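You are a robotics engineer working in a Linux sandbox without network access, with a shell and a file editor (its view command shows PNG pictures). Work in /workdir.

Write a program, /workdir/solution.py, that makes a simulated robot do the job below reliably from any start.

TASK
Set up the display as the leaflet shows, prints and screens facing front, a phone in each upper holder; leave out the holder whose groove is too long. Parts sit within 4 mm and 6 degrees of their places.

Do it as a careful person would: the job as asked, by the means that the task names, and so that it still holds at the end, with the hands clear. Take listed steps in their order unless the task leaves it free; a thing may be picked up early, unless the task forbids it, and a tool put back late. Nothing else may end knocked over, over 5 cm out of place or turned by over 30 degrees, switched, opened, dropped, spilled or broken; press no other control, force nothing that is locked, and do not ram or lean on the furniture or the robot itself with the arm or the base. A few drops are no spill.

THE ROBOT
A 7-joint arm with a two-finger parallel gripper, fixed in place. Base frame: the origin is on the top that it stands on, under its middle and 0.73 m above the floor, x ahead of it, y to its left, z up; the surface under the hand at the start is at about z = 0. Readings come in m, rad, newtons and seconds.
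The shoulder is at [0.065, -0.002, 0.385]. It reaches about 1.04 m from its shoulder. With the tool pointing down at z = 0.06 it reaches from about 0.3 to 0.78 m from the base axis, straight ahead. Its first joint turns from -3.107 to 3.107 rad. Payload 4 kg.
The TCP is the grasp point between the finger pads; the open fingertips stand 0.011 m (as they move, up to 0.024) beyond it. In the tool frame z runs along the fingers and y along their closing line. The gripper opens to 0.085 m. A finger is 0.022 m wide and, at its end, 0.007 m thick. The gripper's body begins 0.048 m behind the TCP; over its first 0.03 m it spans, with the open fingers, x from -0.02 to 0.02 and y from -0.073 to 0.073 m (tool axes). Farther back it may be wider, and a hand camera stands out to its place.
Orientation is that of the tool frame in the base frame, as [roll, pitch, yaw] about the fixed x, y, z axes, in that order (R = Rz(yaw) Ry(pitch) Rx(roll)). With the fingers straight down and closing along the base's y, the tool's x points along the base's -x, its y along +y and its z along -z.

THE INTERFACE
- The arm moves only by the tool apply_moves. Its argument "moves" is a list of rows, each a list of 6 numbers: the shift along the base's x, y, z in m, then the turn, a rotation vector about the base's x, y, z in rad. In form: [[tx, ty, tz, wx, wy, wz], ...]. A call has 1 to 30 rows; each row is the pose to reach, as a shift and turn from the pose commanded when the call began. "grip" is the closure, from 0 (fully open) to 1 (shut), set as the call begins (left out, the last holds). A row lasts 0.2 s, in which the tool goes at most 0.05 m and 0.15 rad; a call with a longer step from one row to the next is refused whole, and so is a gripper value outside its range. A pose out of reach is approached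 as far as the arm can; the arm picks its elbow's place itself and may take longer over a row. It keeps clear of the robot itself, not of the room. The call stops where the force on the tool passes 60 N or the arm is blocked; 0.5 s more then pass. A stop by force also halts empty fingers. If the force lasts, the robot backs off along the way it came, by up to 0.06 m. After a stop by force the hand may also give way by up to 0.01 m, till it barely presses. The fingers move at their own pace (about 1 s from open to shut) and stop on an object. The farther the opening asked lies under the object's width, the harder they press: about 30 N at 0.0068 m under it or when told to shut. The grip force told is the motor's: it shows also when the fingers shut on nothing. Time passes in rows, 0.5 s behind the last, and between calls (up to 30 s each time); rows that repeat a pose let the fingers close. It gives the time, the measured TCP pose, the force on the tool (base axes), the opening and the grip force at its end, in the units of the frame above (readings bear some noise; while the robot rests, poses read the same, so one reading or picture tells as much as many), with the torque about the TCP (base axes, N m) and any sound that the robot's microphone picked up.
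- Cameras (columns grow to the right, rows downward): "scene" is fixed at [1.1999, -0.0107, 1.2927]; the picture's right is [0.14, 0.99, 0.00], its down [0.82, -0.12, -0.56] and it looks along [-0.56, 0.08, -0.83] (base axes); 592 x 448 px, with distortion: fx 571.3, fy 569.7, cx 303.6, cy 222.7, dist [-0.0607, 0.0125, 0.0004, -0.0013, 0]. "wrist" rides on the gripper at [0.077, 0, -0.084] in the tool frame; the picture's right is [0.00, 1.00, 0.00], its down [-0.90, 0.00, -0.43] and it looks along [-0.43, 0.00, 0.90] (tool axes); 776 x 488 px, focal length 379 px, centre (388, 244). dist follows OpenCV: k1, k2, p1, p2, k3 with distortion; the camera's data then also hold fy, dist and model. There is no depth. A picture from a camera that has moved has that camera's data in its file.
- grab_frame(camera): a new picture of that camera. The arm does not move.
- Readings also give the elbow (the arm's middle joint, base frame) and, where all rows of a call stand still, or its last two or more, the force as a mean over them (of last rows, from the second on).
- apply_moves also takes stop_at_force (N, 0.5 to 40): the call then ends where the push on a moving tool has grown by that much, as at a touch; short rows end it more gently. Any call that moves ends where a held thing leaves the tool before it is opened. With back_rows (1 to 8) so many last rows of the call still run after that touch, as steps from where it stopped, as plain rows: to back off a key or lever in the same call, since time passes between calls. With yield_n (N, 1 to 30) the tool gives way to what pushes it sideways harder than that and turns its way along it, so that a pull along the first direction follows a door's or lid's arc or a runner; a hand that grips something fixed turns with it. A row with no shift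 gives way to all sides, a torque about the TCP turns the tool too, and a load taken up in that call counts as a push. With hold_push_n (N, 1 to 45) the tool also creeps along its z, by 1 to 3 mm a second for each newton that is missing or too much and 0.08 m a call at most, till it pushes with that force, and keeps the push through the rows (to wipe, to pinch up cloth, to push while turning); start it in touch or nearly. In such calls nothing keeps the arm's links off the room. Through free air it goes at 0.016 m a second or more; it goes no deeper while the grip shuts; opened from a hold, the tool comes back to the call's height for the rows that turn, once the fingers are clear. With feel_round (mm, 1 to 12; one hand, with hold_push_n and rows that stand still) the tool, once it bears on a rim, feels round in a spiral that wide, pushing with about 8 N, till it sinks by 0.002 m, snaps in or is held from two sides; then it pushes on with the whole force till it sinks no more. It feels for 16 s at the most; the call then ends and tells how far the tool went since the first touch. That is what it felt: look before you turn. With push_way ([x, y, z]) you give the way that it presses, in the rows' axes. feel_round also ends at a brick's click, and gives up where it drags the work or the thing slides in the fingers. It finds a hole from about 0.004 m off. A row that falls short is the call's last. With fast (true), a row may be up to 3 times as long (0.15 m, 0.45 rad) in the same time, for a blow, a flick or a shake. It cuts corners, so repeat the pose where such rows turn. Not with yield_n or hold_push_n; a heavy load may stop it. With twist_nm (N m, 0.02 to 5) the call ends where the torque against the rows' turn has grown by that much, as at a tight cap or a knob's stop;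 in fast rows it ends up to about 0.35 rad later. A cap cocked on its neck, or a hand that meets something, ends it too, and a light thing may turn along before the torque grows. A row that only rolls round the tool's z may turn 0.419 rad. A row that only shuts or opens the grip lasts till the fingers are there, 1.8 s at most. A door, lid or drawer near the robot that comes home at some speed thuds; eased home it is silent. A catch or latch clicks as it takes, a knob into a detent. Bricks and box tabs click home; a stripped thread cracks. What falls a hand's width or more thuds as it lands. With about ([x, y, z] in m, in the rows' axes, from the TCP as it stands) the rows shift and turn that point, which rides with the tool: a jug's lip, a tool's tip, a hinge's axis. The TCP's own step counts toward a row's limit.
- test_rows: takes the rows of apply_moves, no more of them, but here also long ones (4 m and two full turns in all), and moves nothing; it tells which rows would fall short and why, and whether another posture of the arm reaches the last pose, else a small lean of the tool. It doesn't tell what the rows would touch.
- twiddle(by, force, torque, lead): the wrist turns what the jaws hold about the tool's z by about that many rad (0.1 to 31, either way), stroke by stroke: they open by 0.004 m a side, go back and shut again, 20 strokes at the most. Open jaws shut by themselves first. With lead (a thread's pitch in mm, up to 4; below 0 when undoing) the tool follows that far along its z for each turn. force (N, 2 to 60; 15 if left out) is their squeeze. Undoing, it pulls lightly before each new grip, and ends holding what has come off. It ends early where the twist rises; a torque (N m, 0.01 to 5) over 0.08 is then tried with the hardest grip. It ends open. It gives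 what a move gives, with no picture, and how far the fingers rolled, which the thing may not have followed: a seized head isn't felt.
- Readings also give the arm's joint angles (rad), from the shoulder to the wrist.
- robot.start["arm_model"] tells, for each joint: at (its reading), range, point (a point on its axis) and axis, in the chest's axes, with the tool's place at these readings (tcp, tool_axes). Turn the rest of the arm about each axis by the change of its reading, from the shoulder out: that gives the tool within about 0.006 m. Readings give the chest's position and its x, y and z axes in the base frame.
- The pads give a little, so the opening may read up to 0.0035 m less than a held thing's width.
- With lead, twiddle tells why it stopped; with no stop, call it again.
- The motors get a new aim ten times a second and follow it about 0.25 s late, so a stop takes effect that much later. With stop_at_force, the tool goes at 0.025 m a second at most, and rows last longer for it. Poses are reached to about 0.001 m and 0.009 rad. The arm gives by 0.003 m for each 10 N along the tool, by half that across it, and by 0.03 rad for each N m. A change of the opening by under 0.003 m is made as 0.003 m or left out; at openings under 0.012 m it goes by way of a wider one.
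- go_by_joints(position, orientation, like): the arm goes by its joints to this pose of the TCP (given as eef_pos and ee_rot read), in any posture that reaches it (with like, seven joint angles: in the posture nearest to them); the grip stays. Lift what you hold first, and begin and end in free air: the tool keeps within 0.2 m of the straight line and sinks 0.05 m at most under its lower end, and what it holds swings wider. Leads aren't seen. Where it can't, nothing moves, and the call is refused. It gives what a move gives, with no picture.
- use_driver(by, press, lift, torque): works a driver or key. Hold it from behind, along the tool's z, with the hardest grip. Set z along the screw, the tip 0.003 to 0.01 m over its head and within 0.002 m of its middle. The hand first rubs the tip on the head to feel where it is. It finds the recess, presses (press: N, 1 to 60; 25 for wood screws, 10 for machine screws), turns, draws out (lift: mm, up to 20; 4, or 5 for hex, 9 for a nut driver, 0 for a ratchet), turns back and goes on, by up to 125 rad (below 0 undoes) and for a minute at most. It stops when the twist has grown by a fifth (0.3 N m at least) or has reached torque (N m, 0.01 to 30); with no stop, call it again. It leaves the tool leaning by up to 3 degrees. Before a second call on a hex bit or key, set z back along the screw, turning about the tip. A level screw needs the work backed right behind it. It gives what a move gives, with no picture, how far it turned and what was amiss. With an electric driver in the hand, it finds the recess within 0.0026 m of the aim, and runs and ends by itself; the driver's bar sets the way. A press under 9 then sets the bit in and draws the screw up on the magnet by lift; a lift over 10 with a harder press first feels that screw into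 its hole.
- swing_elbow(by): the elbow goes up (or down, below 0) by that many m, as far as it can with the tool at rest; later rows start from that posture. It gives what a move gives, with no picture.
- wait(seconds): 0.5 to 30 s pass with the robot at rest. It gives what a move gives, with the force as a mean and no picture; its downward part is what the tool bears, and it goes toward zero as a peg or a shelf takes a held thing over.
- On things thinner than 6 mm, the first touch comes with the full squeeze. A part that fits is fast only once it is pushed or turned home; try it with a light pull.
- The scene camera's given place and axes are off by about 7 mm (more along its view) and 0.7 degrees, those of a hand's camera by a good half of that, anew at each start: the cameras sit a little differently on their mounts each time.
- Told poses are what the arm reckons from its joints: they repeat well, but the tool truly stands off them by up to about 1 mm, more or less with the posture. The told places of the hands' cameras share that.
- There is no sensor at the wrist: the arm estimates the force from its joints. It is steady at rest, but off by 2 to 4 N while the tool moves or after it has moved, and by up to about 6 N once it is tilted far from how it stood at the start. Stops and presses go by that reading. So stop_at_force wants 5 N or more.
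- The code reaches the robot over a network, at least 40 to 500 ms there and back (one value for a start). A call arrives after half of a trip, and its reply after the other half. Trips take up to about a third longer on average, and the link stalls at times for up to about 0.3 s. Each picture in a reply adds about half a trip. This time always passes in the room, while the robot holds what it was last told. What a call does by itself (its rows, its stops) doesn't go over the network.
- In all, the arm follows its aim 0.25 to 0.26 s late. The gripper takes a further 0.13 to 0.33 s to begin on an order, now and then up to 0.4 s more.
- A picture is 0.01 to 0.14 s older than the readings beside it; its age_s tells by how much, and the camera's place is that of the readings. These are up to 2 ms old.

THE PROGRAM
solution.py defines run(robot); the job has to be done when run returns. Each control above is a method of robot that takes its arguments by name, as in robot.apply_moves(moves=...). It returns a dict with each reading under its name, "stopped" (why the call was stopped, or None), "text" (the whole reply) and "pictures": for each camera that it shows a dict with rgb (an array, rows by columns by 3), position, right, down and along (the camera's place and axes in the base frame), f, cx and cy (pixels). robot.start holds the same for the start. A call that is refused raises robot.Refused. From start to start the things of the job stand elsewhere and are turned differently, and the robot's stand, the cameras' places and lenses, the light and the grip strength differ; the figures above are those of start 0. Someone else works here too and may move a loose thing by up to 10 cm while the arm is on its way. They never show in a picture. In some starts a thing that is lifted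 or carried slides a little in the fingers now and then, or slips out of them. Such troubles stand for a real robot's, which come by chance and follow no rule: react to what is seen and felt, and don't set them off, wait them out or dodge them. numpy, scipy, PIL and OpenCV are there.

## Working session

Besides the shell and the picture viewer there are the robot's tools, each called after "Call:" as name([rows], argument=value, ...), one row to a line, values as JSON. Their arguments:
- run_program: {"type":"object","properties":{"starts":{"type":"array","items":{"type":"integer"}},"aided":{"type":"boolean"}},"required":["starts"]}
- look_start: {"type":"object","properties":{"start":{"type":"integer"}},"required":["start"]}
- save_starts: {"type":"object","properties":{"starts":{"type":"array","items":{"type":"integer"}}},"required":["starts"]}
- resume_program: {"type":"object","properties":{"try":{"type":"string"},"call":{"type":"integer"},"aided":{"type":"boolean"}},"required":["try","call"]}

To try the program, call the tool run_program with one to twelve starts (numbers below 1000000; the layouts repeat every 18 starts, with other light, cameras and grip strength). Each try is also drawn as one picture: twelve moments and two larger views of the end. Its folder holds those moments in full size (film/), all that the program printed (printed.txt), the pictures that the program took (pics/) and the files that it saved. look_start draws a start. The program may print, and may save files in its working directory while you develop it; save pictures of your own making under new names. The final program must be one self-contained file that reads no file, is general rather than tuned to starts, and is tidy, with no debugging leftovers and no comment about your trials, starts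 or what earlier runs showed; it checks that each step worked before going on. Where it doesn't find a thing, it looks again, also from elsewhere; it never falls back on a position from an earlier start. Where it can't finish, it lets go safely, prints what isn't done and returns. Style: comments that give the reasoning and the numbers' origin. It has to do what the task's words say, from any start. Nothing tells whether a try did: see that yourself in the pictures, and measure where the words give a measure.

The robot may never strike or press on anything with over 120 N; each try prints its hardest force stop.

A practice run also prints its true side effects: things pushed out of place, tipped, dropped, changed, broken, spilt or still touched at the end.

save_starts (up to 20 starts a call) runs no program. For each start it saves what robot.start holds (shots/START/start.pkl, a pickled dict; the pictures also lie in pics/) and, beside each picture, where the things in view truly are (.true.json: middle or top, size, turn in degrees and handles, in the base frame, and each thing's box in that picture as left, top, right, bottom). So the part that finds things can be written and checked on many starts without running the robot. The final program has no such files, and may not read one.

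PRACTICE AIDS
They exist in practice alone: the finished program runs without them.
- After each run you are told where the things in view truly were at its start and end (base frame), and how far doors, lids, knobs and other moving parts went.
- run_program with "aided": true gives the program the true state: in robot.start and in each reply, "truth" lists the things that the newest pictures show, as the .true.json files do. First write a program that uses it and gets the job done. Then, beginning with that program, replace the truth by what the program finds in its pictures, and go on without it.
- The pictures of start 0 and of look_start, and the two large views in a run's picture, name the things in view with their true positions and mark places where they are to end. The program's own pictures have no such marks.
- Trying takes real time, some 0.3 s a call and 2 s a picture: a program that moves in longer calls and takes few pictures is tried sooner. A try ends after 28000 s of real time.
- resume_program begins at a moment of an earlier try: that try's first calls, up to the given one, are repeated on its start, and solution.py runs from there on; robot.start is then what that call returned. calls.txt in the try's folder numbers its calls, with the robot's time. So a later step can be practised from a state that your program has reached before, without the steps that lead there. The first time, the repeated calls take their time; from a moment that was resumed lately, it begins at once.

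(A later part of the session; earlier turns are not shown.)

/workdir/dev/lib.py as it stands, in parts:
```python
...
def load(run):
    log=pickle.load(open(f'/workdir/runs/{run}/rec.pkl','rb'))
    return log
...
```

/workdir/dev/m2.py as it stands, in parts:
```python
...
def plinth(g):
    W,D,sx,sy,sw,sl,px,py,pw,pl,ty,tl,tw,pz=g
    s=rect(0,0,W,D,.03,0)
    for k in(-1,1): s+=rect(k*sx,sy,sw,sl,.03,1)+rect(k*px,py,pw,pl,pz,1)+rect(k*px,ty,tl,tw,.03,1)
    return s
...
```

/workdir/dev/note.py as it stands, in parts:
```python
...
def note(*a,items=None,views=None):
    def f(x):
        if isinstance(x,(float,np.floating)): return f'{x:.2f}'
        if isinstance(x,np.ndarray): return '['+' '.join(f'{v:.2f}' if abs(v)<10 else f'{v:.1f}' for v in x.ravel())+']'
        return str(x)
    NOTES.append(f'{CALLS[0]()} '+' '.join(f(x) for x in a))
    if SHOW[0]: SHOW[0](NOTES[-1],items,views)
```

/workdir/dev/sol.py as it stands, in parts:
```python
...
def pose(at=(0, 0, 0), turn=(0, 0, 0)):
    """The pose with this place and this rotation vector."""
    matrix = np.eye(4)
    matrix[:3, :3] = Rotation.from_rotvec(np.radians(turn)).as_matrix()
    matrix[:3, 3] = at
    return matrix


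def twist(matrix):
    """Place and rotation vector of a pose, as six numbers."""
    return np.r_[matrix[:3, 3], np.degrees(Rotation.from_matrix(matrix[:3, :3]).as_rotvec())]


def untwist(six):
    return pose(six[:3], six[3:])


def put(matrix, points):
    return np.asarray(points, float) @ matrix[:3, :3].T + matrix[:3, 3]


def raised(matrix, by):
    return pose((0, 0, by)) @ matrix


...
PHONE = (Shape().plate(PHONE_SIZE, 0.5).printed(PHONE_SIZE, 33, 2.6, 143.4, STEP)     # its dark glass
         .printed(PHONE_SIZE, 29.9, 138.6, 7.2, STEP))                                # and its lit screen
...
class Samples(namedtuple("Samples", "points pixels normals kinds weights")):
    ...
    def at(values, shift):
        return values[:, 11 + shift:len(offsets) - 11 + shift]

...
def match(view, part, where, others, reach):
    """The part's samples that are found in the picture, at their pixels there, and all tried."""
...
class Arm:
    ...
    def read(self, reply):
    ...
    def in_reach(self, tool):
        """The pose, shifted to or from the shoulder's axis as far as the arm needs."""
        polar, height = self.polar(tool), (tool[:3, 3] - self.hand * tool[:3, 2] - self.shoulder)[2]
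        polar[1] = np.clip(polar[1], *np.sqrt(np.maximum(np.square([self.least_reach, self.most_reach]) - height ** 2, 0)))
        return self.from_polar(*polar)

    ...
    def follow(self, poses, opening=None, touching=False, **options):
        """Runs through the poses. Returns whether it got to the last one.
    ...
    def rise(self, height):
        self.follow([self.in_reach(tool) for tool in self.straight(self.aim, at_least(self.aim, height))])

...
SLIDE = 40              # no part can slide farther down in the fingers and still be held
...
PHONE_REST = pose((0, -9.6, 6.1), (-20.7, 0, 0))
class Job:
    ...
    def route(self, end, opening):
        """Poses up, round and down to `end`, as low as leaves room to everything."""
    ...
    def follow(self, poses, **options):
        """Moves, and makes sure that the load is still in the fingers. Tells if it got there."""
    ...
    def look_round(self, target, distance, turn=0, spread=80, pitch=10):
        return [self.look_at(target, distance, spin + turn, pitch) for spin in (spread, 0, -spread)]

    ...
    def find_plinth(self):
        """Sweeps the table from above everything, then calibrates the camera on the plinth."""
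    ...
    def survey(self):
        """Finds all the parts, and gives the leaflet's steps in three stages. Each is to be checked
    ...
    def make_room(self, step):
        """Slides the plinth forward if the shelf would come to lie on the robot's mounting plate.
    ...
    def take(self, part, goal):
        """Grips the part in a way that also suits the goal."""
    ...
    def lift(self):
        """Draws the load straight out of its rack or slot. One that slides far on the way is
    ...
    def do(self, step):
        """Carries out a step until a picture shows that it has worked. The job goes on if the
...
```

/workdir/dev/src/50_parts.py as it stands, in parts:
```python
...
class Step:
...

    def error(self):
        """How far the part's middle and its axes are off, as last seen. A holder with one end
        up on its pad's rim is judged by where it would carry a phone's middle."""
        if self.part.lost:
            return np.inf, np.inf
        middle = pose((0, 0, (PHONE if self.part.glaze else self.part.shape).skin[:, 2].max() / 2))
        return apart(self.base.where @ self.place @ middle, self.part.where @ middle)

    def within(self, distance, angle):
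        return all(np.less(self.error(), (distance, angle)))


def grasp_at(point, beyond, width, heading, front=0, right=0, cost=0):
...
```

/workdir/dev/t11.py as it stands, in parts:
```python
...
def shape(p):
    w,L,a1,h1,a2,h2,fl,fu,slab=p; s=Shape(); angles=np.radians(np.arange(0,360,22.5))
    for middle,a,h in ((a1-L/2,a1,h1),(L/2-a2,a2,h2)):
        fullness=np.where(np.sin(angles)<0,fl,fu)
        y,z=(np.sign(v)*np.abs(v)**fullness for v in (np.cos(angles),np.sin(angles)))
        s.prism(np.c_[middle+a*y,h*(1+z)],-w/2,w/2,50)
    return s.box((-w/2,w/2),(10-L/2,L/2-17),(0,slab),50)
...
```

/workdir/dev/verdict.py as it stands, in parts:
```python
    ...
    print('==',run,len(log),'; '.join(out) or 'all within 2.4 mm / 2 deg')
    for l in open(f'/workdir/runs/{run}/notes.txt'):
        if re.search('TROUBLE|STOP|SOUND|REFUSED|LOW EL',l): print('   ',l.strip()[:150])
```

```bash
cd /workdir/dev; python3 events.py 016_start4 024_start12 033_start53 034_start21 035_start71 040_start105 040_start106 2>&1 | cut -c1-170; cat lib.py | head -40; cat build.py; cat exp10.py | head -40
```

```text
== 016_start4 349
  108 IN HAND yellow phone holder [ 2.1 -3.1 32.7] w 65.6 z 33.0 tilt 0 0
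  210 MOVED purple phone holder [216.  10. 125.] 0.0 0 -> [212.  11. 125.] -1.0 0 hand at 180 182
  310 MOVED purple phone holder [214.  11. 125.] -1.0 0 -> [218.  11. 125.] -1.0 0 hand at 137 113
  322 MOVED purple phone holder [218.  11. 125.] -1.0 0 -> [223.  11. 125.] -2.0 0 hand at 113 116
  323 IN HAND dummy phone [ 2.5 -0.9  1.4] w 76.4 z 179.0 tilt 22 21
  334 IN HAND dummy phone [1.6 0.  4. ] w 76.0 z 179.0 tilt 21 22
  344 MOVED purple phone holder [223.  11. 125.] -1.0 0 -> [219.  11. 125.] -2.0 0 hand at 113 115
== 024_start12 490
  28 MOVED display plinth [295. 189.  21.] 135.0 0 -> [313. 207.  21.] 135.0 0 hand at 72 81
  111 IN HAND display riser [ 1.9  0.6 24.5] w 12.1 z 101.0 tilt 0 0
  204 IN HAND display riser [ -3.6   3.9 124.8] w 2.9 z 57.0 tilt 0 0
  290 IN HAND green sign [ 2.8 -0.1 -0.1] w 85.1 z 165.0 tilt 1 5
== 033_start53 540
  138 IN HAND purple phone holder [-122.7   15.1  112.4] w 63.6 z 33.0 tilt 0 0
  176 IN HAND purple phone holder [-113.2    7.5   88.9] w 65.2 z 33.0 tilt 0 0
== 034_start21 452
  28 MOVED display plinth [260. 224.  21.] 135.0 0 -> [277. 242.  21.] 134.0 0 hand at 73 79
  102 IN HAND green sign [0.6 0.1 5.4] w 79.9 z 215.0 tilt 0 0
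  126 MOVED green sign [236. 202. 165.] 134.0 5 -> [233. 198. 165.] 134.0 0 hand at 59 58
  145 MOVED green sign [231. 196. 165.] 134.0 5 -> [234. 199. 165.] 134.0 1 hand at 59 59
  164 MOVED green sign [237. 201. 165.] 134.0 5 -> [233. 198. 165.] 134.0 0 hand at 59 59
  183 MOVED green sign [231. 196. 165.] 134.0 5 -> [234. 198. 165.] 134.0 0 hand at 59 59
  196 IN HAND yellow phone holder [ 7.8 -4.  45.8] w 66.3 z 33.0 tilt 0 0
  419 IN HAND dummy phone [-2.7  0.3  1.7] w 76.2 z 179.0 tilt 16 20
  441 IN HAND dummy phone [-4.5 -0.2  1.7] w 76.2 z 179.0 tilt 16 21
== 035_start71 414
  114 IN HAND green sign [ 4.  -1.  -0.5] w 85.1 z 165.0 tilt 0 5
  120 MOVED green sign [ 233. -124.  165.] 90.0 5 -> [ 229. -124.  165.] 90.0 0 hand at 58 59
  200 IN HAND white phone holder [ -5.7  -0.2 134.2] w 51.9 z 33.0 tilt 0 0
  370 IN HAND dummy phone [ 1.8 -0.1  6.8] w 70.8 z 128.0 tilt 0 0
  381 IN HAND dummy phone [-3.1 -0.   2. ] w 76.3 z 179.0 tilt 17 20
  403 IN HAND dummy phone [-3.1  0.1  3.3] w 76.3 z 179.0 tilt 16 21
== 040_start105 383
  34 IN HAND display riser [0.7 0.3 3.3] w 12.2 z 185.0 tilt 0 1
  60 IN HAND display riser [ 1.  -0.7  3.6] w 12.2 z 62.0 tilt 0 0
  147 IN HAND yellow phone holder [ 2.3 -0.3 -1.8] w 73.7 z 269.0 tilt 16 15
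  154 IN HAND yellow phone holder [ 0.7 -0.1  2.1] w 79.0 z 125.0 tilt 4 0
  350 IN HAND dummy phone [-2.5  1.   2.6] w 76.4 z 179.0 tilt 16 20
  372 IN HAND dummy phone [-3.3 -0.8  3.4] w 76.4 z 179.0 tilt 17 21
== 040_start106 358
  30 MOVED display plinth [259. 224.  21.] 135.0 0 -> [278. 243.  21.] 135.0 0 hand at 73 80
  132 IN HAND yellow phone holder [ -5.8 -12.8  46.8] w 73.9 z 37.0 tilt 0 6
  133 MOVED yellow phone holder [112. 378.  37.] -154.0 6 -> [114. 375.  33.] -156.0 0 hand at 52 57
  325 IN HAND dummy phone [-3.   0.1  1.7] w 76.4 z 179.0 tilt 16 20
  338 IN HAND dummy phone [ 0.4 -0.2  2.9] w 70.8 z 317.0 tilt 0 10
  347 IN HAND dummy phone [-4.3  0.1  1.5] w 76.4 z 179.0 tilt 16 21
import pickle, sys, time, json, glob
sys.path.insert(0,'/workdir/dev')
from sol import *
import sol
np.set_printoptions(suppress=True,precision=2,linewidth=200)
def load(run):
    log=pickle.load(open(f'/workdir/runs/{run}/rec.pkl','rb'))
    return log
def pic(p): return dict(p,rgb=cv2.imdecode(p['rgb'],1))
def views_of(log,mount=TOLD_MOUNT,balance=(1,1,1)):
    out=[];w=85
    for i,(n,kw,r) in enumerate(log):
        if 'width' in r: w=r['width']*1000
        if n=='grab_frame' and 'wrist' in r.get('pictures',{}):
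            v=View(pic(r["pictures"]["wrist"]),w,mount,balance); v.index=i; v.raw=pic(r['pictures']['wrist'])['rgb']; v.truth=r.get('truth'); out.append(v)
    return out
def truekit(s):
    import cam
    o,K=cam.kit(s); M=np.eye(4); M[:3,:3]=K; M[:3,3]=o*1000; return M
def draw(view,items,scale=2,img=None):
    im=cv2.resize(view.raw[:,:,::-1].copy(),None,fx=scale,fy=scale,interpolation=cv2.INTER_CUBIC) if img is None else img
    for shape,where,col in items:
        if len(shape.edges):
            px=edge_samples(view,shape,where).pixels
            for p in px: cv2.circle(im,tuple(np.round(((p+.5)*scale-.5)*16).astype(int)),12,col,-1,cv2.LINE_AA,4)
        else:
            for c in shape.corners:
                h=cv2.convexHull(np.round(((view.project(put(where,c))+.5)*scale-.5)*16).astype(np.int32))
                cv2.polylines(im,[h],True,col,1,cv2.LINE_AA,4)
    return im
def crop(im,c,w,h,scale=1):
    x=int(np.clip(c[0]*scale-w/2,0,max(0,im.shape[1]-w)));y=int(np.clip(c[1]*scale-h/2,0,max(0,im.shape[0]-h)))
    o=im[y:y+h,x:x+w]
    return cv2.copyMakeBorder(o,0,h-o.shape[0],0,w-o.shape[1],cv2.BORDER_CONSTANT)
def sheet(ims,cols,out='/tmp/a.png'):
    ims=list(ims)
    while len(ims)%cols: ims.append(ims[0]*0)
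    cv2.imwrite(out,np.vstack([np.hstack(ims[i:i+cols]) for i in range(0,len(ims),cols)]))
import sys,glob,re
src=''.join(open(f).read() for f in sorted(glob.glob('/workdir/dev/src/*.py')))
dbg=src+'\n\n'+open('/workdir/dev/note.py').read()
open('/workdir/dev/sol.py','w').write(dbg)
if sys.argv[1:]:
    src=dbg
    for f in sys.argv[1:]: src+='\n\n'+open('/workdir/dev/'+f).read()
else:
    src=''.join(l for l in src.splitlines(True) if '#DBG' not in l)
open('/workdir/solution.py','w').write(src.rstrip()+'\n')
_travel=Job.travel
def _t(self,end,opening=None):
    self.n=getattr(self,'n',0)+1
    if self.n%7==3 and self.n>9:
        arm=self.arm; arm.rise(560 if self.load else 400); az,*_,spin=arm.polar(arm.aim); sg=1 if az<0 else -1
        try:
            arm.read(arm.robot.go_by_joints(position=(arm.aim[:3,3]/1000).tolist(),orientation=Rotation.from_matrix(arm.aim[:3,:3]).as_euler('xyz').tolist(),like=np.radians((az+sg*140,-25,sg*140,100,0,70,spin)).tolist())); arm.aim=arm.at
            note('FLIP',arm.joints,self.load and self.load.name)
        except arm.robot.Refused: pass
    return _travel(self,end,opening)
Job.travel=_t
```

```bash
cd /workdir/dev; python3 events.py 040_start107 | cut -c1-170; grep -n "rests\|grasp\|restage" ../runs/040_start107/notes.txt | awk -F: '{print $2":"$3}' | sed -n 9,200p | grep -i "purple h\|restage\|grasp\|phone" | cut -c1-130
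```

```text
== 040_start107 471
  293 IN HAND dummy phone [-3.1 -0.2  1.8] w 76.4 z 179.0 tilt 17 20
  315 IN HAND dummy phone [-4.3 -0.   3.6] w 76.4 z 179.0 tilt 17 21
  370 IN HAND dummy phone [-4.5 -0.1  4.5] w 76.4 z 179.0 tilt 17 22
  391 IN HAND dummy phone [-3.6 -0.2  4. ] w 76.4 z 179.0 tilt 17 21
  445 IN HAND dummy phone [-4.7 -0.7  4.5] w 76.4 z 179.0 tilt 17 22
  466 IN HAND dummy phone [-4.4 -0.2  4.4] w 76.4 z 179.0 tilt 17 21
107 grasp yellow holder 3.50 [-0.87 -1.00 24.5] 179.30 10.76:
127 restage purple holder 14.19 11.19 None:
127 grasp purple holder 14.19 [8.83 -0.72 26.3] -176.01 45.14:
148 rests purple holder [0.24 -0.10 0.04 0.00 0.00 0.38] [0.26 0.38]:
148 grasp white holder 0.00 [0.00 10.0 25.5] -90.00 0.00:
168 grasp red holder 0.00 [0.00 10.0 25.5] -90.00 0.00:
194 rests purple holder [-0.02 -0.47 0.04 0.01 -0.00 0.46] [0.49 0.46]:
194 grasp yellow name tile 0.00 [0.00 0.00 37.0] -90.00 0.00:
212 grasp purple name tile 0.48 [0.00 -2.90 36.7] -90.00 12.00:
231 grasp white name tile 0.00 [0.00 0.00 37.0] -90.00 0.00:
250 grasp red name tile 0.83 [0.00 0.00 37.0] -90.00 0.00:
274 rests purple holder [0.01 -0.44 0.03 0.01 -0.00 0.46] [0.45 0.46]:
274 grasp phone 1.08 [-0.00 0.14 129.6] -90.00 18.00:
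296 rests phone [0.82 1.27 -0.03 0.46 0.00 -0.13] [1.07 0.48]:
296 grasp phone 4.32 [-0.00 0.26 129.6] -90.00 36.00:
318 rests phone [0.29 1.19 -0.03 -0.72 0.00 -0.45] [2.12 0.85]:
324 rests purple holder [-1.04 -0.94 0.01 -0.00 -0.00 1.49] [1.40 1.49]:
324 rests phone [0.74 -0.17 0.35 2.73 0.05 0.16] [3.73 2.74]:
324 rests phone [-0.07 -3.36 1.25 -1.01 0.59 0.53] [2.50 1.28]:
324 grasp phone 0.48 [-0.00 0.09 129.6] -90.00 12.00:
346 rests phone [1.00 1.97 -0.96 2.35 -0.33 -0.08] [1.55 2.37]:
352 rests purple holder [-0.65 -0.44 0.01 -0.00 -0.00 1.62] [0.79 1.62]:
352 rests phone [1.11 0.68 0.36 2.81 0.11 0.74] [3.16 2.90]:
352 rests phone [-0.10 4.90 0.15 1.22 0.02 2.98] [3.35 3.22]:
352 grasp phone 5.88 [-0.00 0.29 129.7] -90.00 42.00:
373 rests phone [0.59 4.34 0.51 0.48 0.30 -0.54] [3.88 0.79]:
373 grasp phone 5.88 [-0.00 0.29 129.7] -90.00 42.00:
394 rests phone [0.70 4.35 0.46 0.43 -0.23 0.58] [3.85 0.76]:
400 rests purple holder [-0.72 -0.24 0.03 -0.00 -0.00 2.44] [0.76 2.44]:
400 rests phone [1.09 0.48 0.41 3.15 0.43 0.05] [3.88 3.18]:
400 rests phone [0.63 4.75 0.14 1.38 0.02 2.87] [3.08 3.18]:
400 grasp phone 0.48 [-0.00 0.09 129.6] -90.00 12.00:
421 rests phone [0.07 0.79 0.03 1.43 0.01 0.05] [1.03 1.43]:
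427 rests purple holder [-0.69 0.27 0.04 -0.00 -0.00 3.01] [0.75 3.01]:
427 rests phone [-1.27 -0.05 0.12 1.05 -0.01 1.74] [1.88 2.03]:
427 rests phone [-0.41 4.74 0.13 1.12 0.02 2.43] [3.34 2.68]:
427 grasp phone 5.88 [-0.00 0.29 129.7] -90.00 42.00:
448 rests phone [0.18 4.80 0.45 0.50 -0.01 0.39] [4.19 0.64]:
448 grasp phone 5.88 [-0.00 0.29 129.7] -90.00 42.00:
469 rests phone [0.91 2.17 -0.01 -0.97 0.01 -0.43] [3.53 1.06]:
```

```bash
cd /workdir/dev; sed -n '/grasp riser/,/grasp shelf/p' ../runs/040_start105/notes.txt | cut -c1-150; python3 verdict.py 040_start106; grep "rests phone\|rests yellow h\|rests purple h" ../runs/040_start106/notes.txt
```

```text
25 grasp riser 1.08 [0.00 -3.09 73.5] -90.00 18.00
27 fit riser [-0.22 0.91 0.03 0.06 -0.02 0.06] 0.98 116
31 gripped 12.20 [1.50 0.60 0.40] [-0.03 0.05 -0.70 -0.09 0.18 0.08]
33 held riser [0.13 0.10 0.06 -0.00 0.09 0.04] 0.87 121
36 held riser [-0.18 -0.05 4.66 -0.02 -0.14 0.11] 0.96 123
38 held riser [-0.09 -0.03 -0.08 0.07 -0.14 -0.02] 0.81 123
38 fit plinth [0.17 0.03 -0.19 -0.01 -0.04 0.04] 0.97 164
41 down [0.00 0.00 0.00] [-0.06 0.03 0.17] [0.09 -0.04 0.03] [0.70 0.30 1.60]
45 fit plinth [-0.32 -0.55 0.08 0.02 -0.01 -0.06] 0.93 58
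45 fit riser [-0.23 0.05 0.01 0.00 -0.00 0.14] 0.99 114
45 rests riser [-0.23 0.05 0.01 0.00 -0.00 0.14] [0.24 0.14]
45 grasp riser 0.48 [0.00 -2.08 73.8] -90.00 12.00
48 fit riser [-0.44 1.18 0.04 0.11 -0.03 0.02] 0.99 118
52 gripped 12.20 [1.10 -0.20 1.40] [0.80 -0.28 -0.06 0.07 0.01 0.05]
54 held riser [-0.02 0.01 -0.17 -0.09 -0.10 0.07] 0.97 127
56 held riser [0.05 -0.08 -0.12 0.12 -0.08 0.04] 0.96 127
58 held riser [0.13 0.04 -0.14 0.01 -0.02 0.04] 0.99 127
58 fit plinth [-0.47 0.65 0.07 -0.00 0.01 -0.01] 0.99 163
61 down [0.00 0.00 0.00] [0.26 0.17 4.29] [0.12 -0.09 0.25] [-0.10 0.00 1.40]
63 down [0.00 0.00 0.00] [0.36 0.17 4.19] [0.12 -0.09 0.25] [-0.10 -0.20 1.10]
63 TROUBLE riser it missed its place
66 held riser [0.11 -0.01 4.59 0.12 -0.04 -0.08] 0.86 129
70 down [0.00 0.00 0.00] [-0.49 -0.59 -0.47] [-0.08 0.09 -0.20] [1.30 0.10 1.70]
73 grasp riser 0.73 [0.00 -2.08 73.8] -90.00 12.00
75 fit riser [-0.62 -0.52 0.05 0.11 -0.09 -0.14] 0.94 135
79 gripped 12.20 [0.70 0.50 1.70] [0.52 0.46 -0.36 0.12 0.13 -0.01]
81 held riser [0.02 0.05 -0.15 -0.03 -0.11 0.06] 0.89 127
84 held riser [0.05 -0.09 -0.08 0.14 -0.10 0.04] 0.96 127
86 held riser [0.14 0.05 -0.10 -0.00 -0.06 0.02] 1.00 128
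86 fit plinth [0.24 0.01 0.07 0.02 0.00 -0.02] 0.98 164
89 down [-0.20 -0.40 0.00] [-0.18 -0.41 0.27] [-0.11 0.01 -0.06] [0.30 -0.60 1.00]
93 fit plinth [0.00 -0.35 -0.04 -0.00 0.00 0.07] 0.95 59
93 fit riser [-0.44 0.36 0.00 -0.00 -0.00 0.06] 0.99 116
93 rests riser [-0.44 0.36 0.00 -0.00 -0.00 0.06] [0.56 0.06]
93 grasp shelf 7.83 [40.0 0.00 40.0] 0.00 40.00
== 040_start106 358 dummy phone [-0.1  3.3  0. ] yaw 1 tilt 21
    82 STOP stopped in row 5: the held thing left the tool; the commanded pose is now the measured one
    83 TROUBLE shelf it slipped out of the fingers
    134 STOP stopped in row 1: the held thing left the tool; the commanded pose is now the measured one
    135 TROUBLE yellow holder it slipped out of the fingers
162 rests yellow holder [1.36 -0.43 0.01 0.00 0.00 0.47] [1.43 0.47]
182 rests purple holder [0.69 1.22 0.06 -0.00 0.00 0.43] [1.41 0.43]
227 rests yellow holder [-0.01 -1.25 0.01 0.00 0.01 0.06] [1.25 0.06]
227 rests purple holder [0.28 1.14 0.05 0.00 0.00 0.21] [1.17 0.22]
307 rests yellow holder [-0.22 -0.94 0.01 0.00 0.01 0.19] [0.96 0.19]
307 rests purple holder [0.30 1.43 0.06 0.01 0.00 0.50] [1.46 0.50]
328 rests phone [-0.04 0.89 -0.02 0.44 0.01 -0.17] [0.33 0.47]
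350 rests phone [-0.09 2.88 -0.34 0.31 -0.19 0.15] [2.53 0.39]
356 rests yellow holder [0.55 -0.40 0.02 -0.00 -0.00 -0.48] [0.68 0.48]
356 rests purple holder [-0.03 2.13 0.03 -0.00 -0.00 1.68] [2.14 1.68]
356 rests phone [-1.02 1.66 0.08 0.82 -0.01 1.59] [1.19 1.79]
356 rests phone [-0.47 1.26 0.08 -0.20 0.01 -1.24] [1.57 1.26]
```

```bash
cd /workdir/dev; cat verdict.py; cat > t40.py <<'E'
from lib import *
import re
for run in sys.argv[1:]:
    log=load(run); notes=open(f'/workdir/runs/{run}/notes.txt').read().split('\n')
    T={}
    out=[]
    for l in notes:
        m=re.match(r'(\d+) rests phone \[(.*?)\] \[(.*?)\]',l)
        if not m: continue
        i=int(m[1]); off=np.array(m[2].split(),float)
        c=put(PHONE_REST@untwist(off),(0,0,73))-put(PHONE_REST,(0,0,73))
        out.append((i,c,off[3]))
    res=[]
    for i,c,t in out:
        tr=[x for j in range(max(0,i-6),i+1) for x in (log[j][2].get('truth') or [])]
        ph={};ho={}
        for x in tr:
            if x['name'] in('yellow phone holder','purple phone holder') and x['centre'][2]>.1: ho[x['name']]=x
        for x in tr:
            if x['name']=='dummy phone' and x['centre'][2]>.17 and ho:
                h=min(ho.values(),key=lambda h:norm(np.subtract(h['centre'],x['centre'])))
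                d=put(pose(turn=(0,0,-h['yaw'])),np.subtract(x['centre'],h['centre'])*1e3)
                if abs(d[0])<20: ph[h['name'][0]]=(d[:2].round(1),x['tilt'])
        print(run,i,c.round(1),round(t,1),ph)
E
python3 t40.py 040_start107 040_start106 040_start103 | cut -c1-200; python3 -c "
from sol import *
print(put(PHONE_REST,(0,0,73)))"
```

```text
"""verdict.py runs...: the last truth seen of each thing, relative to the plinth; and the run's notable notes"""
from lib import *
import re,os
WANT=[('display riser',135,63.5,61.5),('display riser',-135,63.5,61.5),('display shelf',0,63.5,112),('green sign',0,63.5,165),
 ('yellow phone holder',-85,75.5,125),('purple phone holder',85,75.5,125),('white phone holder',-60,-50,47.5),('red phone holder',60,-50,47.5),
 ('yellow name tile',-85,17.5,114),('purple name tile',85,17.5,114),('white name tile',-60,-108,37),('red name tile',60,-108,37),('dummy phone',-85,90,179),('dummy phone',85,90,179)]
for run in sys.argv[1:]:
    log=load(run); seen=[t for n,k,r in log for t in r.get('truth') or []]
    pl=[t for t in seen if t['name']=='display plinth'][-1]; K=inv(pose((*np.array(pl['centre'][:2])*1e3,0),(0,0,pl['yaw'])))
    out=[]
    for name,x,y,z in WANT:
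        c=[(t,put(K,np.array(t['centre'])*1e3)-(x,y,z)) for t in seen if t['name']==name]
        c=[e for e in c if name not in('display riser','dummy phone') or norm(e[1])<60]
        if not c: out.append(f'{name} MISSING'); continue
        t,d=c[-1]; yaw=(t['yaw']-pl['yaw']+45)%90-45; tilt=t['tilt']-(20 if 'dummy' in name else 0)
        if norm(d)>2.4 or abs(yaw)>2 or abs(tilt)>2: out.append(f'{name} {d.round(1)} yaw {yaw:.0f} tilt {t["tilt"]}')
    print('==',run,len(log),'; '.join(out) or 'all within 2.4 mm / 2 deg')
    for l in open(f'/workdir/runs/{run}/notes.txt'):
        if re.search('TROUBLE|STOP|SOUND|REFUSED|LOW EL',l): print('   ',l.strip()[:150])
040_start107 296 [ 0.8  0.6 -0.3] 0.5 {'y': (array([-15.,   1.]), 20)}
040_start107 318 [ 0.3  2.  -0.8] -0.7 {'y': (array([-15.,   1.]), 20), 'p': (array([-16.,   0.]), 21)}
040_start107 324 [ 0.8 -3.3  1.5] 2.7 {'y': (array([-15.,   1.]), 20), 'p': (array([-16.,   0.]), 21)}
040_start107 324 [ 0.7 -1.5  1.9] -1.0 {'y': (array([-15.,   1.]), 20), 'p': (array([-16.,   0.]), 21)}
040_start107 346 [ 0.6 -1.3 -0.6] 2.4 {'y': (array([-15. ,   1.3]), 20), 'p': (array([-16.,  -2.]), 21)}
040_start107 352 [ 1.3 -2.6  1.3] 2.8 {'y': (array([-15. ,   1.3]), 20), 'p': (array([-16.,  -2.]), 21)}
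040_start107 352 [-0.   3.2 -1.1] 1.2 {'y': (array([-15. ,   1.3]), 20), 'p': (array([-16.,  -2.]), 21)}
040_start107 373 [ 1.   3.7 -0.8] 0.5 {'y': (array([-15. ,   1.3]), 20), 'p': (array([-16.,  -1.]), 21)}
040_start107 394 [ 0.4  3.7 -0.9] 0.4 {'y': (array([-15. ,   1.3]), 20), 'p': (array([-16. ,  -0.4]), 21)}
040_start107 400 [ 1.6 -3.2  1.5] 3.2 {'y': (array([-15. ,   1.3]), 20), 'p': (array([-16. ,  -0.4]), 21)}
040_start107 400 [ 0.7  2.8 -0.9] 1.4 {'y': (array([-15. ,   1.3]), 20), 'p': (array([-16. ,  -0.4]), 21)}
040_start107 421 [ 0.1 -1.   0.4] 1.4 {'y': (array([-14. ,   0.2]), 20), 'p': (array([-16.1,  -2.4]), 21)}
040_start107 427 [-1.3 -1.3  0.6] 1.0 {'y': (array([-14. ,   0.2]), 20), 'p': (array([-16.1,  -2.4]), 21)}
040_start107 427 [-0.4  3.1 -1.1] 1.1 {'y': (array([-14. ,   0.2]), 20), 'p': (array([-16.1,  -2.4]), 21)}
040_start107 448 [ 0.2  4.1 -1.1] 0.5 {'y': (array([-14. ,   0.2]), 20), 'p': (array([-15.1,  -1.2]), 21)}
040_start107 469 [ 0.9  3.2 -1.2] -1.0 {'y': (array([-14. ,   0.2]), 20), 'p': (array([-16. ,  -0.2]), 21)}
040_start106 328 [-0.   0.3 -0.1] 0.4 {'y': (array([-14.1,  -1.4]), 20)}
040_start106 350 [-0.3  2.2 -1.2] 0.3 {'y': (array([-14.1,  -1.4]), 20), 'p': (array([-16.3,  -0.4]), 21)}
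040_start106 356 [-1.   0.6 -0.1] 0.8 {'y': (array([-14.1,  -1.4]), 20), 'p': (array([-16.3,  -0.4]), 21)}
040_start106 356 [-0.5  1.4 -0.5] -0.2 {'y': (array([-14.1,  -1.4]), 20), 'p': (array([-16.3,  -0.4]), 21)}
040_start103 312 [ 0.7 -0.  -0. ] 1.1 {'y': (array([-14.1,   0. ]), 20)}
040_start103 334 [-0.6  1.2 -0.5] -0.6 {'y': (array([-14.1,   0. ]), 20), 'p': (array([-16.3,  -0.7]), 21)}
040_start103 340 [ 1.5 -2.5  1. ] 1.4 {'y': (array([-14.1,   0. ]), 20), 'p': (array([-16.3,  -0.7]), 21)}
040_start103 340 [ 0.6 -0.1  0.1] 0.2 {'y': (array([-14.1,   0. ]), 20), 'p': (array([-16.3,  -0.7]), 21)}
[ 0.         16.2036636  74.38741425]
```

```bash
cd /workdir; ls pics | head -50; ls start0 start0/pics; cat start0/pics/000_scene.json | head -c 1500; echo; ls shots | tr '\n' ' '; ls shots/0 shots/0/pics; cat shots/0/pics/*scene*.true.json | head -c 3000
```

```text
all0.png
all1.png
f0.png
f1.png
l1.png
l2.png
l3.png
m1.png
m2.png
start0:
pics

start0/pics:
000_scene.json
000_scene.png
000_wrist.json
000_wrist.png
{"position": [1.1999, -0.0107, 1.2927], "right": [0.1404, 0.9901, 0.0], "down": [0.8197, -0.1163, -0.5609], "along": [-0.5554, 0.0788, -0.8279], "f": 571.3, "cx": 303.6, "cy": 222.7, "fy": 569.7, "dist": [-0.0607, 0.0125, 0.0004, -0.0013, 0], "model": "radial", "age_s": 0.023}
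0 1 10 11 12 13 14 15 16 17 2 3 4 5 6 7 8 9 shots/0:
pics
start.pkl

shots/0/pics:
000_scene.json
000_scene.png
000_scene.true.json
000_wrist.json
000_wrist.png
000_wrist.true.json
{"time_s": 0.0, "things": [{"name": "display riser", "centre": [0.454, -0.013, 0.057], "size": [0.012, 0.09, 0.089], "yaw": 135.0, "tilt": 0, "foot_top_z": [0.012, 0.101], "box": [244, 240, 276, 275]}, {"name": "display riser", "centre": [0.413, 0.028, 0.057], "size": [0.012, 0.09, 0.089], "yaw": 135.0, "tilt": 0, "foot_top_z": [0.012, 0.101], "box": [259, 224, 289, 259]}, {"name": "display shelf", "centre": [0.605, -0.022, 0.029], "size": [0.3, 0.118, 0.034], "yaw": -135.0, "tilt": 0, "foot_top_z": [0.012, 0.046], "box": [200, 267, 326, 373]}, {"name": "green sign", "centre": [0.502, 0.074, 0.062], "size": [0.08, 0.006, 0.1], "yaw": 135.0, "tilt": 0, "foot_top_z": [0.012, 0.112], "box": [285, 246, 307, 284]}, {"name": "dummy phone", "centre": [0.093, 0.327, 0.085], "size": [0.071, 0.01, 0.146], "yaw": 135.0, "tilt": 0, "foot_top_z": [0.012, 0.158], "box": [355, 107, 375, 153]}, {"name": "yellow phone holder", "centre": [0.194, 0.385, 0.033], "size": [0.074, 0.06, 0.041], "yaw": 45.0, "tilt": 0, "foot_top_z": [0.012, 0.053], "box": [373, 154, 405, 184]}, {"name": "yellow name tile", "centre": [0.626, 0.141, 0.027], "size": [0.048, 0.006, 0.03], "yaw": 135.0, "tilt": 0, "foot_top_z": [0.012, 0.042], "box": [323, 305, 337, 326]}, {"name": "dummy phone", "centre": [0.012, 0.408, 0.085], "size": [0.071, 0.01, 0.146], "yaw": 135.0, "tilt": 0, "foot_top_z": [0.012, 0.158], "box": [376, 86, 396, 130]}, {"name": "purple phone holder", "centre": [0.208, 0.527, 0.033], "size": [0.074, 0.06, 0.041], "yaw": 45.0, "tilt": 0, "foot_top_z": [0.012, 0.053], "box": [422, 153, 454, 183]}, {"name": "purple name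 tile", "centre": [0.573, 0.194, 0.027], "size": [0.048, 0.006, 0.03], "yaw": 135.0, "tilt": 0, "foot_top_z": [0.012, 0.042], "box": [341, 284, 354, 304]}, {"name": "white phone holder", "centre": [0.272, 0.463, 0.033], "size": [0.074, 0.06, 0.041], "yaw": 45.0, "tilt": 0, "foot_top_z": [0.012, 0.053], "box": [406, 172, 438, 203]}, {"name": "white name tile", "centre": [0.583, 0.099, 0.027], "size": [0.048, 0.006, 0.03], "yaw": 135.0, "tilt": 0, "foot_top_z": [0.012, 0.042], "box": [304, 293, 317, 312]}, {"name": "red phone holder", "centre": [0.067, 0.513, 0.032], "size": [0.073, 0.06, 0.041], "yaw": 45.0, "tilt": 0, "foot_top_z": [0.012, 0.053], "box": [406, 119, 436, 147]}, {"name": "red name tile", "centre": [0.53, 0.152, 0.027], "size": [0.048, 0.006, 0.03], "yaw": 135.0, "tilt": 0, "foot_top_z": [0.012, 0.042], "box": [321, 272, 335, 291]}, {"name": "long yellow phone holder", "centre": [0.142, 0.588, 0.033], "size": [0.086, 0.06, 0.041], "yaw": 45.0, "tilt": 0, "foot_top_z": [0.012, 0.053], "box": [434, 134, 469, 165]}, {"name": "display plinth", "centre": [0.33, 0.224, 0.021], "size": [0.3, 0.245, 0.018], "yaw": 135.0, "tilt": 0, "foot_top_z": [0.012, 0.03], "box": [273, 159, 410, 279]}]}
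```

View /workdir/start0/pics/000_scene.png

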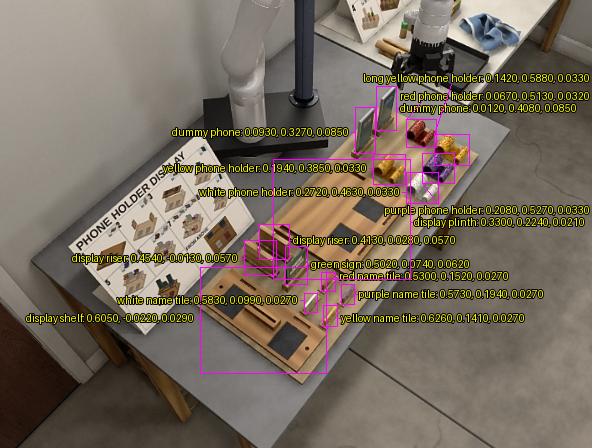

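```bash
cd /workdir/dev; cp -r src src_c7; python3 - <<'E'
p='src/50_parts.py'; s=open(p).read()
old=s[s.index('    def error(self):'):s.index('    def within(')]
new='''    def error(self):
        """How far the part's middle and its axes are off, as last seen. A holder with one end
        up on its pad's rim is judged by where it would carry a phone's middle."""
        if self.part.lost:
            return np.inf, np.inf
        middle = pose((0, 0, (PHONE if self.part.glaze else self.part.shape).skin[:, 2].max() / 2))
        off = twist(inv(self.base.where @ self.place @ middle) @ self.part.where @ middle)
        if self.part.shape is PHONE:    # it rests against both rolls, so its y is mostly the picture's error
            off[1] /= 2
        return norm(off[:3]), norm(off[3:])

'''
open(p,'w').write(s.replace(old,new))
E
cat > exp11.py <<'E'
def _drop(job,step,rng):
    arm,part=job.arm,step.part
    job.take(part,step.goal); job.lift()
    end=raised(step.goal,step.depth+SLIDE)@inv(job.held)
    poses=[arm.in_reach(t) for t in job.route(end,arm.opening)]
    k=int(rng.integers(0,max(len(poses)-4,1)))
    if k: arm.follow(poses[:k])
    arm.follow(poses[k:k+4],opening=min(job.grasp.width+8,85))
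    part.base,part.place=None,arm.at@job.held; job.load=None; part.lost=True
    note('DROP',part.name,twist(part.where),twist(inv(job.board.where)@part.where))
    middle=put(part.where,part.shape.skin.mean(0)); middle[2]=40
    arm.rise(300)
    job.look_round(middle,340,0,pitch=5)
    note('DROPPED',part.name); job.parts.remove(part)
def _run(robot):
    job=Job(robot); rng=np.random.default_rng(int(abs(robot.start['pictures']['scene']['position'][0])*1e4))
    job.find_plinth(); job.survey(); S=job.steps
    job.make_room(S[2])
    note('STATE',twist(job.arm.mount).tolist(),list(job.arm.balance),twist(job.board.where).tolist(),twist(job.plinth.where).tolist())
    if MODE(rng)==0:
        for s in S[:2]: _drop(job,s,rng)
    else:
        for s in S[:3]: job.do(s)
        _drop(job,S[3],rng)
        for s in S[4:6]: job.do(s)
        for s in S[8:]:
            try: _drop(job,s,rng)
            except (Trouble,GiveUp) as t: note('SKIP',t)
    job.arm.rise(350)
MODE=lambda rng:0
E
python3 build.py hook.py exp11.py; cat note.py
```

```text
NOTES=[]; SHOW=[None]; CALLS=[lambda:0]
def note(*a,items=None,views=None):
    def f(x):
        if isinstance(x,(float,np.floating)): return f'{x:.2f}'
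        if isinstance(x,np.ndarray): return '['+' '.join(f'{v:.2f}' if abs(v)<10 else f'{v:.1f}' for v in x.ravel())+']'
        return str(x)
    NOTES.append(f'{CALLS[0]()} '+' '.join(f(x) for x in a))
    if SHOW[0]: SHOW[0](NOTES[-1],items,views)
```

Call:
run_program(starts=[0,2,4,6,7,12], aided=true)

```text
start 0: the program ran to its end; ended at 131 s after 61 calls; force stops 0; side effects: none; picture: runs/041_start0/film.png
truly, at the start (base frame, m): display riser middle [0.454, -0.013, 0.057], turned 135.0 degrees; display riser middle [0.413, 0.028, 0.057], turned 135.0 degrees; display shelf middle [0.605, -0.022, 0.029], turned -135.0 degrees; green sign middle [0.502, 0.074, 0.062], turned 135.0 degrees; dummy phone middle [0.093, 0.327, 0.085], turned 135.0 degrees; yellow phone holder middle [0.194, 0.385, 0.033], turned 45.0 degrees; yellow name tile middle [0.626, 0.141, 0.027], turned 135.0 degrees; dummy phone middle [0.012, 0.408, 0.085], turned 135.0 degrees; purple phone holder middle [0.208, 0.527, 0.033], turned 45.0 degrees; purple name tile middle [0.573, 0.194, 0.027], turned 135.0 degrees; white phone holder middle [0.272, 0.463, 0.033], turned 45.0 degrees; white name tile middle [0.583, 0.099, 0.027], turned 135.0 degrees; red phone holder middle [0.067, 0.513, 0.032], turned 45.0 degrees; red name tile middle [0.53, 0.152, 0.027], turned 135.0 degrees; long yellow phone holder middle [0.142, 0.588, 0.033], turned 45.0 degrees; display plinth middle [0.33, 0.224, 0.021], turned 135.0 degrees
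truly, at the end (base frame, m): display riser middle [0.467, -0.01, 0.03], turned -98.0 degrees; display riser middle [0.339, 0.182, 0.036], turned 64.0 degrees; display shelf middle [0.605, -0.022, 0.029], turned -135.0 degrees; green sign middle [0.502, 0.074, 0.062], turned 135.0 degrees; dummy phone middle [0.093, 0.327, 0.085], turned 135.0 degrees; yellow phone holder middle [0.194, 0.385, 0.033], turned 45.0 degrees; yellow name tile middle [0.626, 0.141, 0.027], turned 135.0 degrees; dummy phone middle [0.012, 0.408, 0.085], turned 135.0 degrees; purple phone holder middle [0.208, 0.527, 0.033], turned 45.0 degrees; purple name tile middle [0.573, 0.194, 0.027], turned 135.0 degrees; white phone holder middle [0.272, 0.463, 0.033], turned 45.0 degrees; white name tile middle [0.583, 0.099, 0.027], turned 135.0 degrees; red phone holder middle [0.067, 0.513, 0.032], turned 45.0 degrees; red name tile middle [0.53, 0.152, 0.027], turned 135.0 degrees; display plinth middle [0.33, 0.224, 0.021], turned 135.0 degrees; display ware board middle [0.344, 0.238, 0.021], turned 135.0 degrees

start 2: the program ran to its end; ended at 163 s after 61 calls; force stops 0; side effects: none; picture: runs/041_start2/film.png
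truly, at the start (base frame, m): display riser middle [0.489, -0.048, 0.057], turned 135.0 degrees; display riser middle [0.448, -0.007, 0.057], turned 135.0 degrees; display shelf middle [0.64, -0.057, 0.029], turned -135.0 degrees; green sign middle [0.537, 0.038, 0.062], turned 135.0 degrees; dummy phone middle [0.129, 0.291, 0.085], turned 135.0 degrees; yellow phone holder middle [0.232, 0.345, 0.033], turned -125.0 degrees; yellow name tile middle [0.661, 0.105, 0.027], turned 135.0 degrees; dummy phone middle [0.047, 0.373, 0.085], turned 135.0 degrees; purple phone holder middle [0.244, 0.492, 0.033], turned 45.0 degrees; purple name tile middle [0.608, 0.158, 0.027], turned 135.0 degrees; white phone holder middle [0.308, 0.428, 0.033], turned 45.0 degrees; white name tile middle [0.619, 0.063, 0.027], turned 135.0 degrees; red phone holder middle [0.098, 0.465, 0.032], turned -20.0 degrees; red name tile middle [0.566, 0.116, 0.027], turned 135.0 degrees; display plinth middle [0.366, 0.189, 0.021], turned 135.0 degrees; display ware board middle [0.38, 0.203, 0.021], turned 135.0 degrees
truly, at the end (base frame, m): display riser middle [0.417, 0.041, 0.036], turned 87.0 degrees; display riser middle [0.257, 0.257, 0.036], turned 51.0 degrees; display shelf middle [0.64, -0.057, 0.029], turned -135.0 degrees; green sign middle [0.537, 0.038, 0.062], turned 135.0 degrees; dummy phone middle [0.129, 0.291, 0.085], turned 135.0 degrees; yellow phone holder middle [0.232, 0.345, 0.033], turned -125.0 degrees; yellow name tile middle [0.661, 0.105, 0.027], turned 135.0 degrees; dummy phone middle [0.047, 0.373, 0.085], turned 135.0 degrees; purple phone holder middle [0.244, 0.492, 0.033], turned 45.0 degrees; purple name tile middle [0.608, 0.158, 0.027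], turned 135.0 degrees; white phone holder middle [0.308, 0.428, 0.033], turned 45.0 degrees; white name tile middle [0.619, 0.063, 0.027], turned 135.0 degrees; red phone holder middle [0.098, 0.465, 0.032], turned -20.0 degrees; red name tile middle [0.566, 0.116, 0.027], turned 135.0 degrees; display plinth middle [0.366, 0.189, 0.021], turned 135.0 degrees; display ware board middle [0.38, 0.203, 0.021], turned 135.0 degrees

start 4: the program ran to its end; ended at 140 s after 61 calls; force stops 0; side effects: none; picture: runs/041_start4/film.png
truly, at the start (base frame, m): display riser middle [0.212, -0.33, 0.057], turned 90.0 degrees; display riser middle [0.212, -0.272, 0.057], turned 90.0 degrees; display shelf middle [0.339, -0.496, 0.029], turned 21.0 degrees; green sign middle [0.307, -0.303, 0.062], turned 90.0 degrees; dummy phone middle [0.197, 0.165, 0.085], turned 90.0 degrees; yellow phone holder middle [0.31, 0.135, 0.033], turned 0.0 degrees; yellow name tile middle [0.442, -0.343, 0.027], turned 90.0 degrees; dummy phone middle [0.197, 0.28, 0.085], turned 90.0 degrees; purple phone holder middle [0.391, 0.217, 0.033], turned -11.0 degrees; purple name tile middle [0.442, -0.268, 0.027], turned 90.0 degrees; white phone holder middle [0.42, 0.135, 0.033], turned 0.0 degrees; white name tile middle [0.382, -0.343, 0.027], turned 90.0 degrees; red phone holder middle [0.297, 0.316, 0.032], turned -46.0 degrees; red name tile middle [0.382, -0.268, 0.027], turned 90.0 degrees; display plinth middle [0.292, -0.075, 0.021], turned 90.0 degrees; display ware board middle [0.312, -0.075, 0.021], turned 90.0 degrees
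truly, at the end (base frame, m): display riser middle [0.212, -0.313, 0.03], turned 177.0 degrees; display riser middle [0.268, -0.158, 0.036], turned 34.0 degrees; display shelf middle [0.339, -0.496, 0.029], turned 21.0 degrees; green sign middle [0.307, -0.303, 0.062], turned 90.0 degrees; dummy phone middle [0.197, 0.165, 0.085], turned 90.0 degrees; yellow phone holder middle [0.31, 0.135, 0.033], turned 0.0 degrees; yellow name tile middle [0.442, -0.343, 0.027], turned 90.0 degrees; dummy phone middle [0.197, 0.28, 0.085], turned 90.0 degrees; purple phone holder middle [0.391, 0.217, 0.033], turned -11.0 degrees; purple name tile middle [0.442, -0.268, 0.027], turned 90.0 degrees; white phone holder middle [0.42, 0.135, 0.033], turned 0.0 degrees; white name tile middle [0.382, -0.343, 0.027], turned 90.0 degrees; red phone holder middle [0.297, 0.316, 0.032], turned -46.0 degrees; red name tile middle [0.382, -0.268, 0.027], turned 90.0 degrees; display plinth middle [0.292, -0.075, 0.021], turned 90.0 degrees; display ware board middle [0.312, -0.075, 0.021], turned 90.0 degrees

start 6: the program ran to its end; ended at 160 s after 61 calls; force stops 0; side effects: none; picture: runs/041_start6/film.png
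truly, at the start (base frame, m): display riser middle [0.454, -0.013, 0.057], turned 135.0 degrees; display riser middle [0.413, 0.028, 0.057], turned 135.0 degrees; display shelf middle [0.605, -0.022, 0.029], turned -135.0 degrees; green sign middle [0.502, 0.074, 0.062], turned 135.0 degrees; dummy phone middle [0.093, 0.327, 0.085], turned 135.0 degrees; yellow phone holder middle [0.194, 0.385, 0.033], turned 45.0 degrees; yellow name tile middle [0.626, 0.141, 0.027], turned 135.0 degrees; dummy phone middle [0.012, 0.408, 0.085], turned 135.0 degrees; purple phone holder middle [0.208, 0.527, 0.033], turned 45.0 degrees; purple name tile middle [0.573, 0.194, 0.027], turned 135.0 degrees; white phone holder middle [0.272, 0.463, 0.033], turned 45.0 degrees; white name tile middle [0.583, 0.099, 0.027], turned 135.0 degrees; red phone holder middle [0.067, 0.513, 0.032], turned 45.0 degrees; red name tile middle [0.53, 0.152, 0.027], turned 135.0 degrees; display leaflet middle [0.366, -0.252, 0.133], turned 130.0 degrees
truly, at the end (base frame, m): display riser middle [0.41, 0.038, 0.032], turned 135.0 degrees; display riser middle [0.336, 0.182, 0.036], turned 75.0 degrees; display shelf middle [0.605, -0.022, 0.029], turned -135.0 degrees; green sign middle [0.502, 0.074, 0.062], turned 135.0 degrees; dummy phone middle [0.093, 0.327, 0.085], turned 135.0 degrees; yellow phone holder middle [0.194, 0.385, 0.033], turned 45.0 degrees; yellow name tile middle [0.626, 0.141, 0.027], turned 135.0 degrees; dummy phone middle [0.012, 0.408, 0.085], turned 135.0 degrees; purple phone holder middle [0.208, 0.527, 0.033], turned 45.0 degrees; purple name tile middle [0.573, 0.194, 0.027], turned 135.0 degrees; white phone holder middle [0.272, 0.463, 0.033],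 turned 45.0 degrees; white name tile middle [0.583, 0.099, 0.027], turned 135.0 degrees; red phone holder middle [0.067, 0.513, 0.032], turned 45.0 degrees; red name tile middle [0.53, 0.152, 0.027], turned 135.0 degrees; display plinth middle [0.33, 0.224, 0.021], turned 135.0 degrees; display leaflet middle [0.366, -0.252, 0.133], turned 130.0 degrees

start 7: the program ran to its end; ended at 124 s after 59 calls; force stops 0; side effects: none; picture: runs/041_start7/film.png
truly, at the start (base frame, m): display riser middle [0.454, -0.013, 0.057], turned 135.0 degrees; display riser middle [0.413, 0.028, 0.057], turned 135.0 degrees; display shelf middle [0.605, -0.022, 0.029], turned -135.0 degrees; green sign middle [0.502, 0.074, 0.062], turned 135.0 degrees; dummy phone middle [0.093, 0.327, 0.085], turned 135.0 degrees; yellow phone holder middle [0.194, 0.385, 0.033], turned 45.0 degrees; yellow name tile middle [0.626, 0.141, 0.027], turned 135.0 degrees; dummy phone middle [0.012, 0.408, 0.085], turned 135.0 degrees; purple phone holder middle [0.204, 0.504, 0.033], turned -128.0 degrees; purple name tile middle [0.573, 0.194, 0.027], turned 135.0 degrees; white phone holder middle [0.272, 0.463, 0.033], turned 45.0 degrees; white name tile middle [0.583, 0.099, 0.027], turned 135.0 degrees; red phone holder middle [0.072, 0.495, 0.032], turned 31.0 degrees; red name tile middle [0.53, 0.152, 0.027], turned 135.0 degrees; long yellow phone holder middle [0.142, 0.588, 0.033], turned 45.0 degrees; display plinth middle [0.33, 0.224, 0.021], turned 135.0 degrees
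truly, at the end (base frame, m): display riser middle [0.44, 0.007, 0.057], turned 134.0 degrees; display riser middle [0.414, 0.029, 0.057], turned 135.0 degrees; display shelf middle [0.605, -0.022, 0.029], turned -135.0 degrees; green sign middle [0.502, 0.074, 0.062], turned 135.0 degrees; dummy phone middle [0.093, 0.327, 0.085], turned 135.0 degrees; yellow phone holder middle [0.194, 0.385, 0.033], turned 45.0 degrees; yellow name tile middle [0.626, 0.141, 0.027], turned 135.0 degrees; dummy phone middle [0.012, 0.408, 0.085], turned 135.0 degrees; purple phone holder middle [0.204, 0.504, 0.033], turned -128.0 degrees; purple name tile middle [0.573, 0.194, 0.027], turned 135.0 degrees; white phone holder middle [0.272, 0.463, 0.033], turned 45.0 degrees; white name tile middle [0.583, 0.099, 0.027], turned 135.0 degrees; red phone holder middle [0.072, 0.495, 0.032], turned 31.0 degrees; red name tile middle [0.53, 0.152, 0.027], turned 135.0 degrees; display plinth middle [0.33, 0.224, 0.021], turned 135.0 degrees; display leaflet middle [0.355, -0.248, 0.133], turned 144.0 degrees

start 12: the program ran to its end; ended at 150 s after 64 calls; force stops 0; side effects: none; picture: runs/041_start12/film.png
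truly, at the start (base frame, m): display riser middle [0.419, -0.048, 0.057], turned 135.0 degrees; display riser middle [0.378, -0.007, 0.057], turned 135.0 degrees; display shelf middle [0.624, -0.09, 0.029], turned -130.0 degrees; green sign middle [0.467, 0.038, 0.062], turned 135.0 degrees; dummy phone middle [0.058, 0.291, 0.085], turned 135.0 degrees; yellow phone holder middle [0.159, 0.35, 0.033], turned 45.0 degrees; yellow name tile middle [0.59, 0.105, 0.027], turned 135.0 degrees; dummy phone middle [-0.023, 0.373, 0.085], turned 135.0 degrees; purple phone holder middle [0.173, 0.492, 0.033], turned 45.0 degrees; purple name tile middle [0.537, 0.158, 0.027], turned 135.0 degrees; white phone holder middle [0.237, 0.428, 0.033], turned 45.0 degrees; white name tile middle [0.548, 0.063, 0.027], turned 135.0 degrees; red phone holder middle [0.045, 0.472, 0.032], turned -37.0 degrees; red name tile middle [0.495, 0.116, 0.027], turned 135.0 degrees; display plinth middle [0.295, 0.189, 0.021], turned 135.0 degrees; display ware board middle [0.309, 0.203, 0.021], turned 135.0 degrees
truly, at the end (base frame, m): display riser middle [0.419, -0.048, 0.057], turned 135.0 degrees; display riser middle [0.339, 0.177, 0.075], turned 136.0 degrees; display shelf middle [0.624, -0.09, 0.029], turned -130.0 degrees; green sign middle [0.467, 0.038, 0.062], turned 135.0 degrees; dummy phone middle [0.058, 0.291, 0.085], turned 135.0 degrees; yellow phone holder middle [0.159, 0.35, 0.033], turned 45.0 degrees; yellow name tile middle [0.59, 0.105, 0.027], turned 135.0 degrees; dummy phone middle [-0.023, 0.373, 0.085], turned 135.0 degrees; purple phone holder middle [0.173, 0.492, 0.033], turned 45.0 degrees; purple name tile middle [0.537, 0.158, 0.027],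 turned 135.0 degrees; white phone holder middle [0.237, 0.428, 0.033], turned 45.0 degrees; white name tile middle [0.548, 0.063, 0.027], turned 135.0 degrees; red phone holder middle [0.045, 0.472, 0.032], turned -37.0 degrees; red name tile middle [0.495, 0.116, 0.027], turned 135.0 degrees; display leaflet middle [0.343, -0.257, 0.133], turned 133.0 degrees; display plinth middle [0.313, 0.207, 0.021], turned 135.0 degrees
Traceback (most recent call last):
  File "solution.py", line 1743, in run
    try: _run(rec)
         ~~~~^^^^^
  File "solution.py", line 1769, in _run
    for s in S[:2]: _drop(job,s,rng)
                    ~~~~~^^^^^^^^^^^
  File "solution.py", line 1751, in _drop
    job.take(part,step.goal); job.lift()
                              ~~~~~~~~^^
  File "solution.py", line 1434, in lift
    raise Trouble("it slid in the fingers")
<run_path>.Trouble: it slid in the fingers
```

```bash
cd /workdir/dev; sed -i 's/^MODE=lambda rng:0/MODE=lambda rng:1/' exp11.py; python3 build.py hook.py exp11.py
```

```text
(no output)
```

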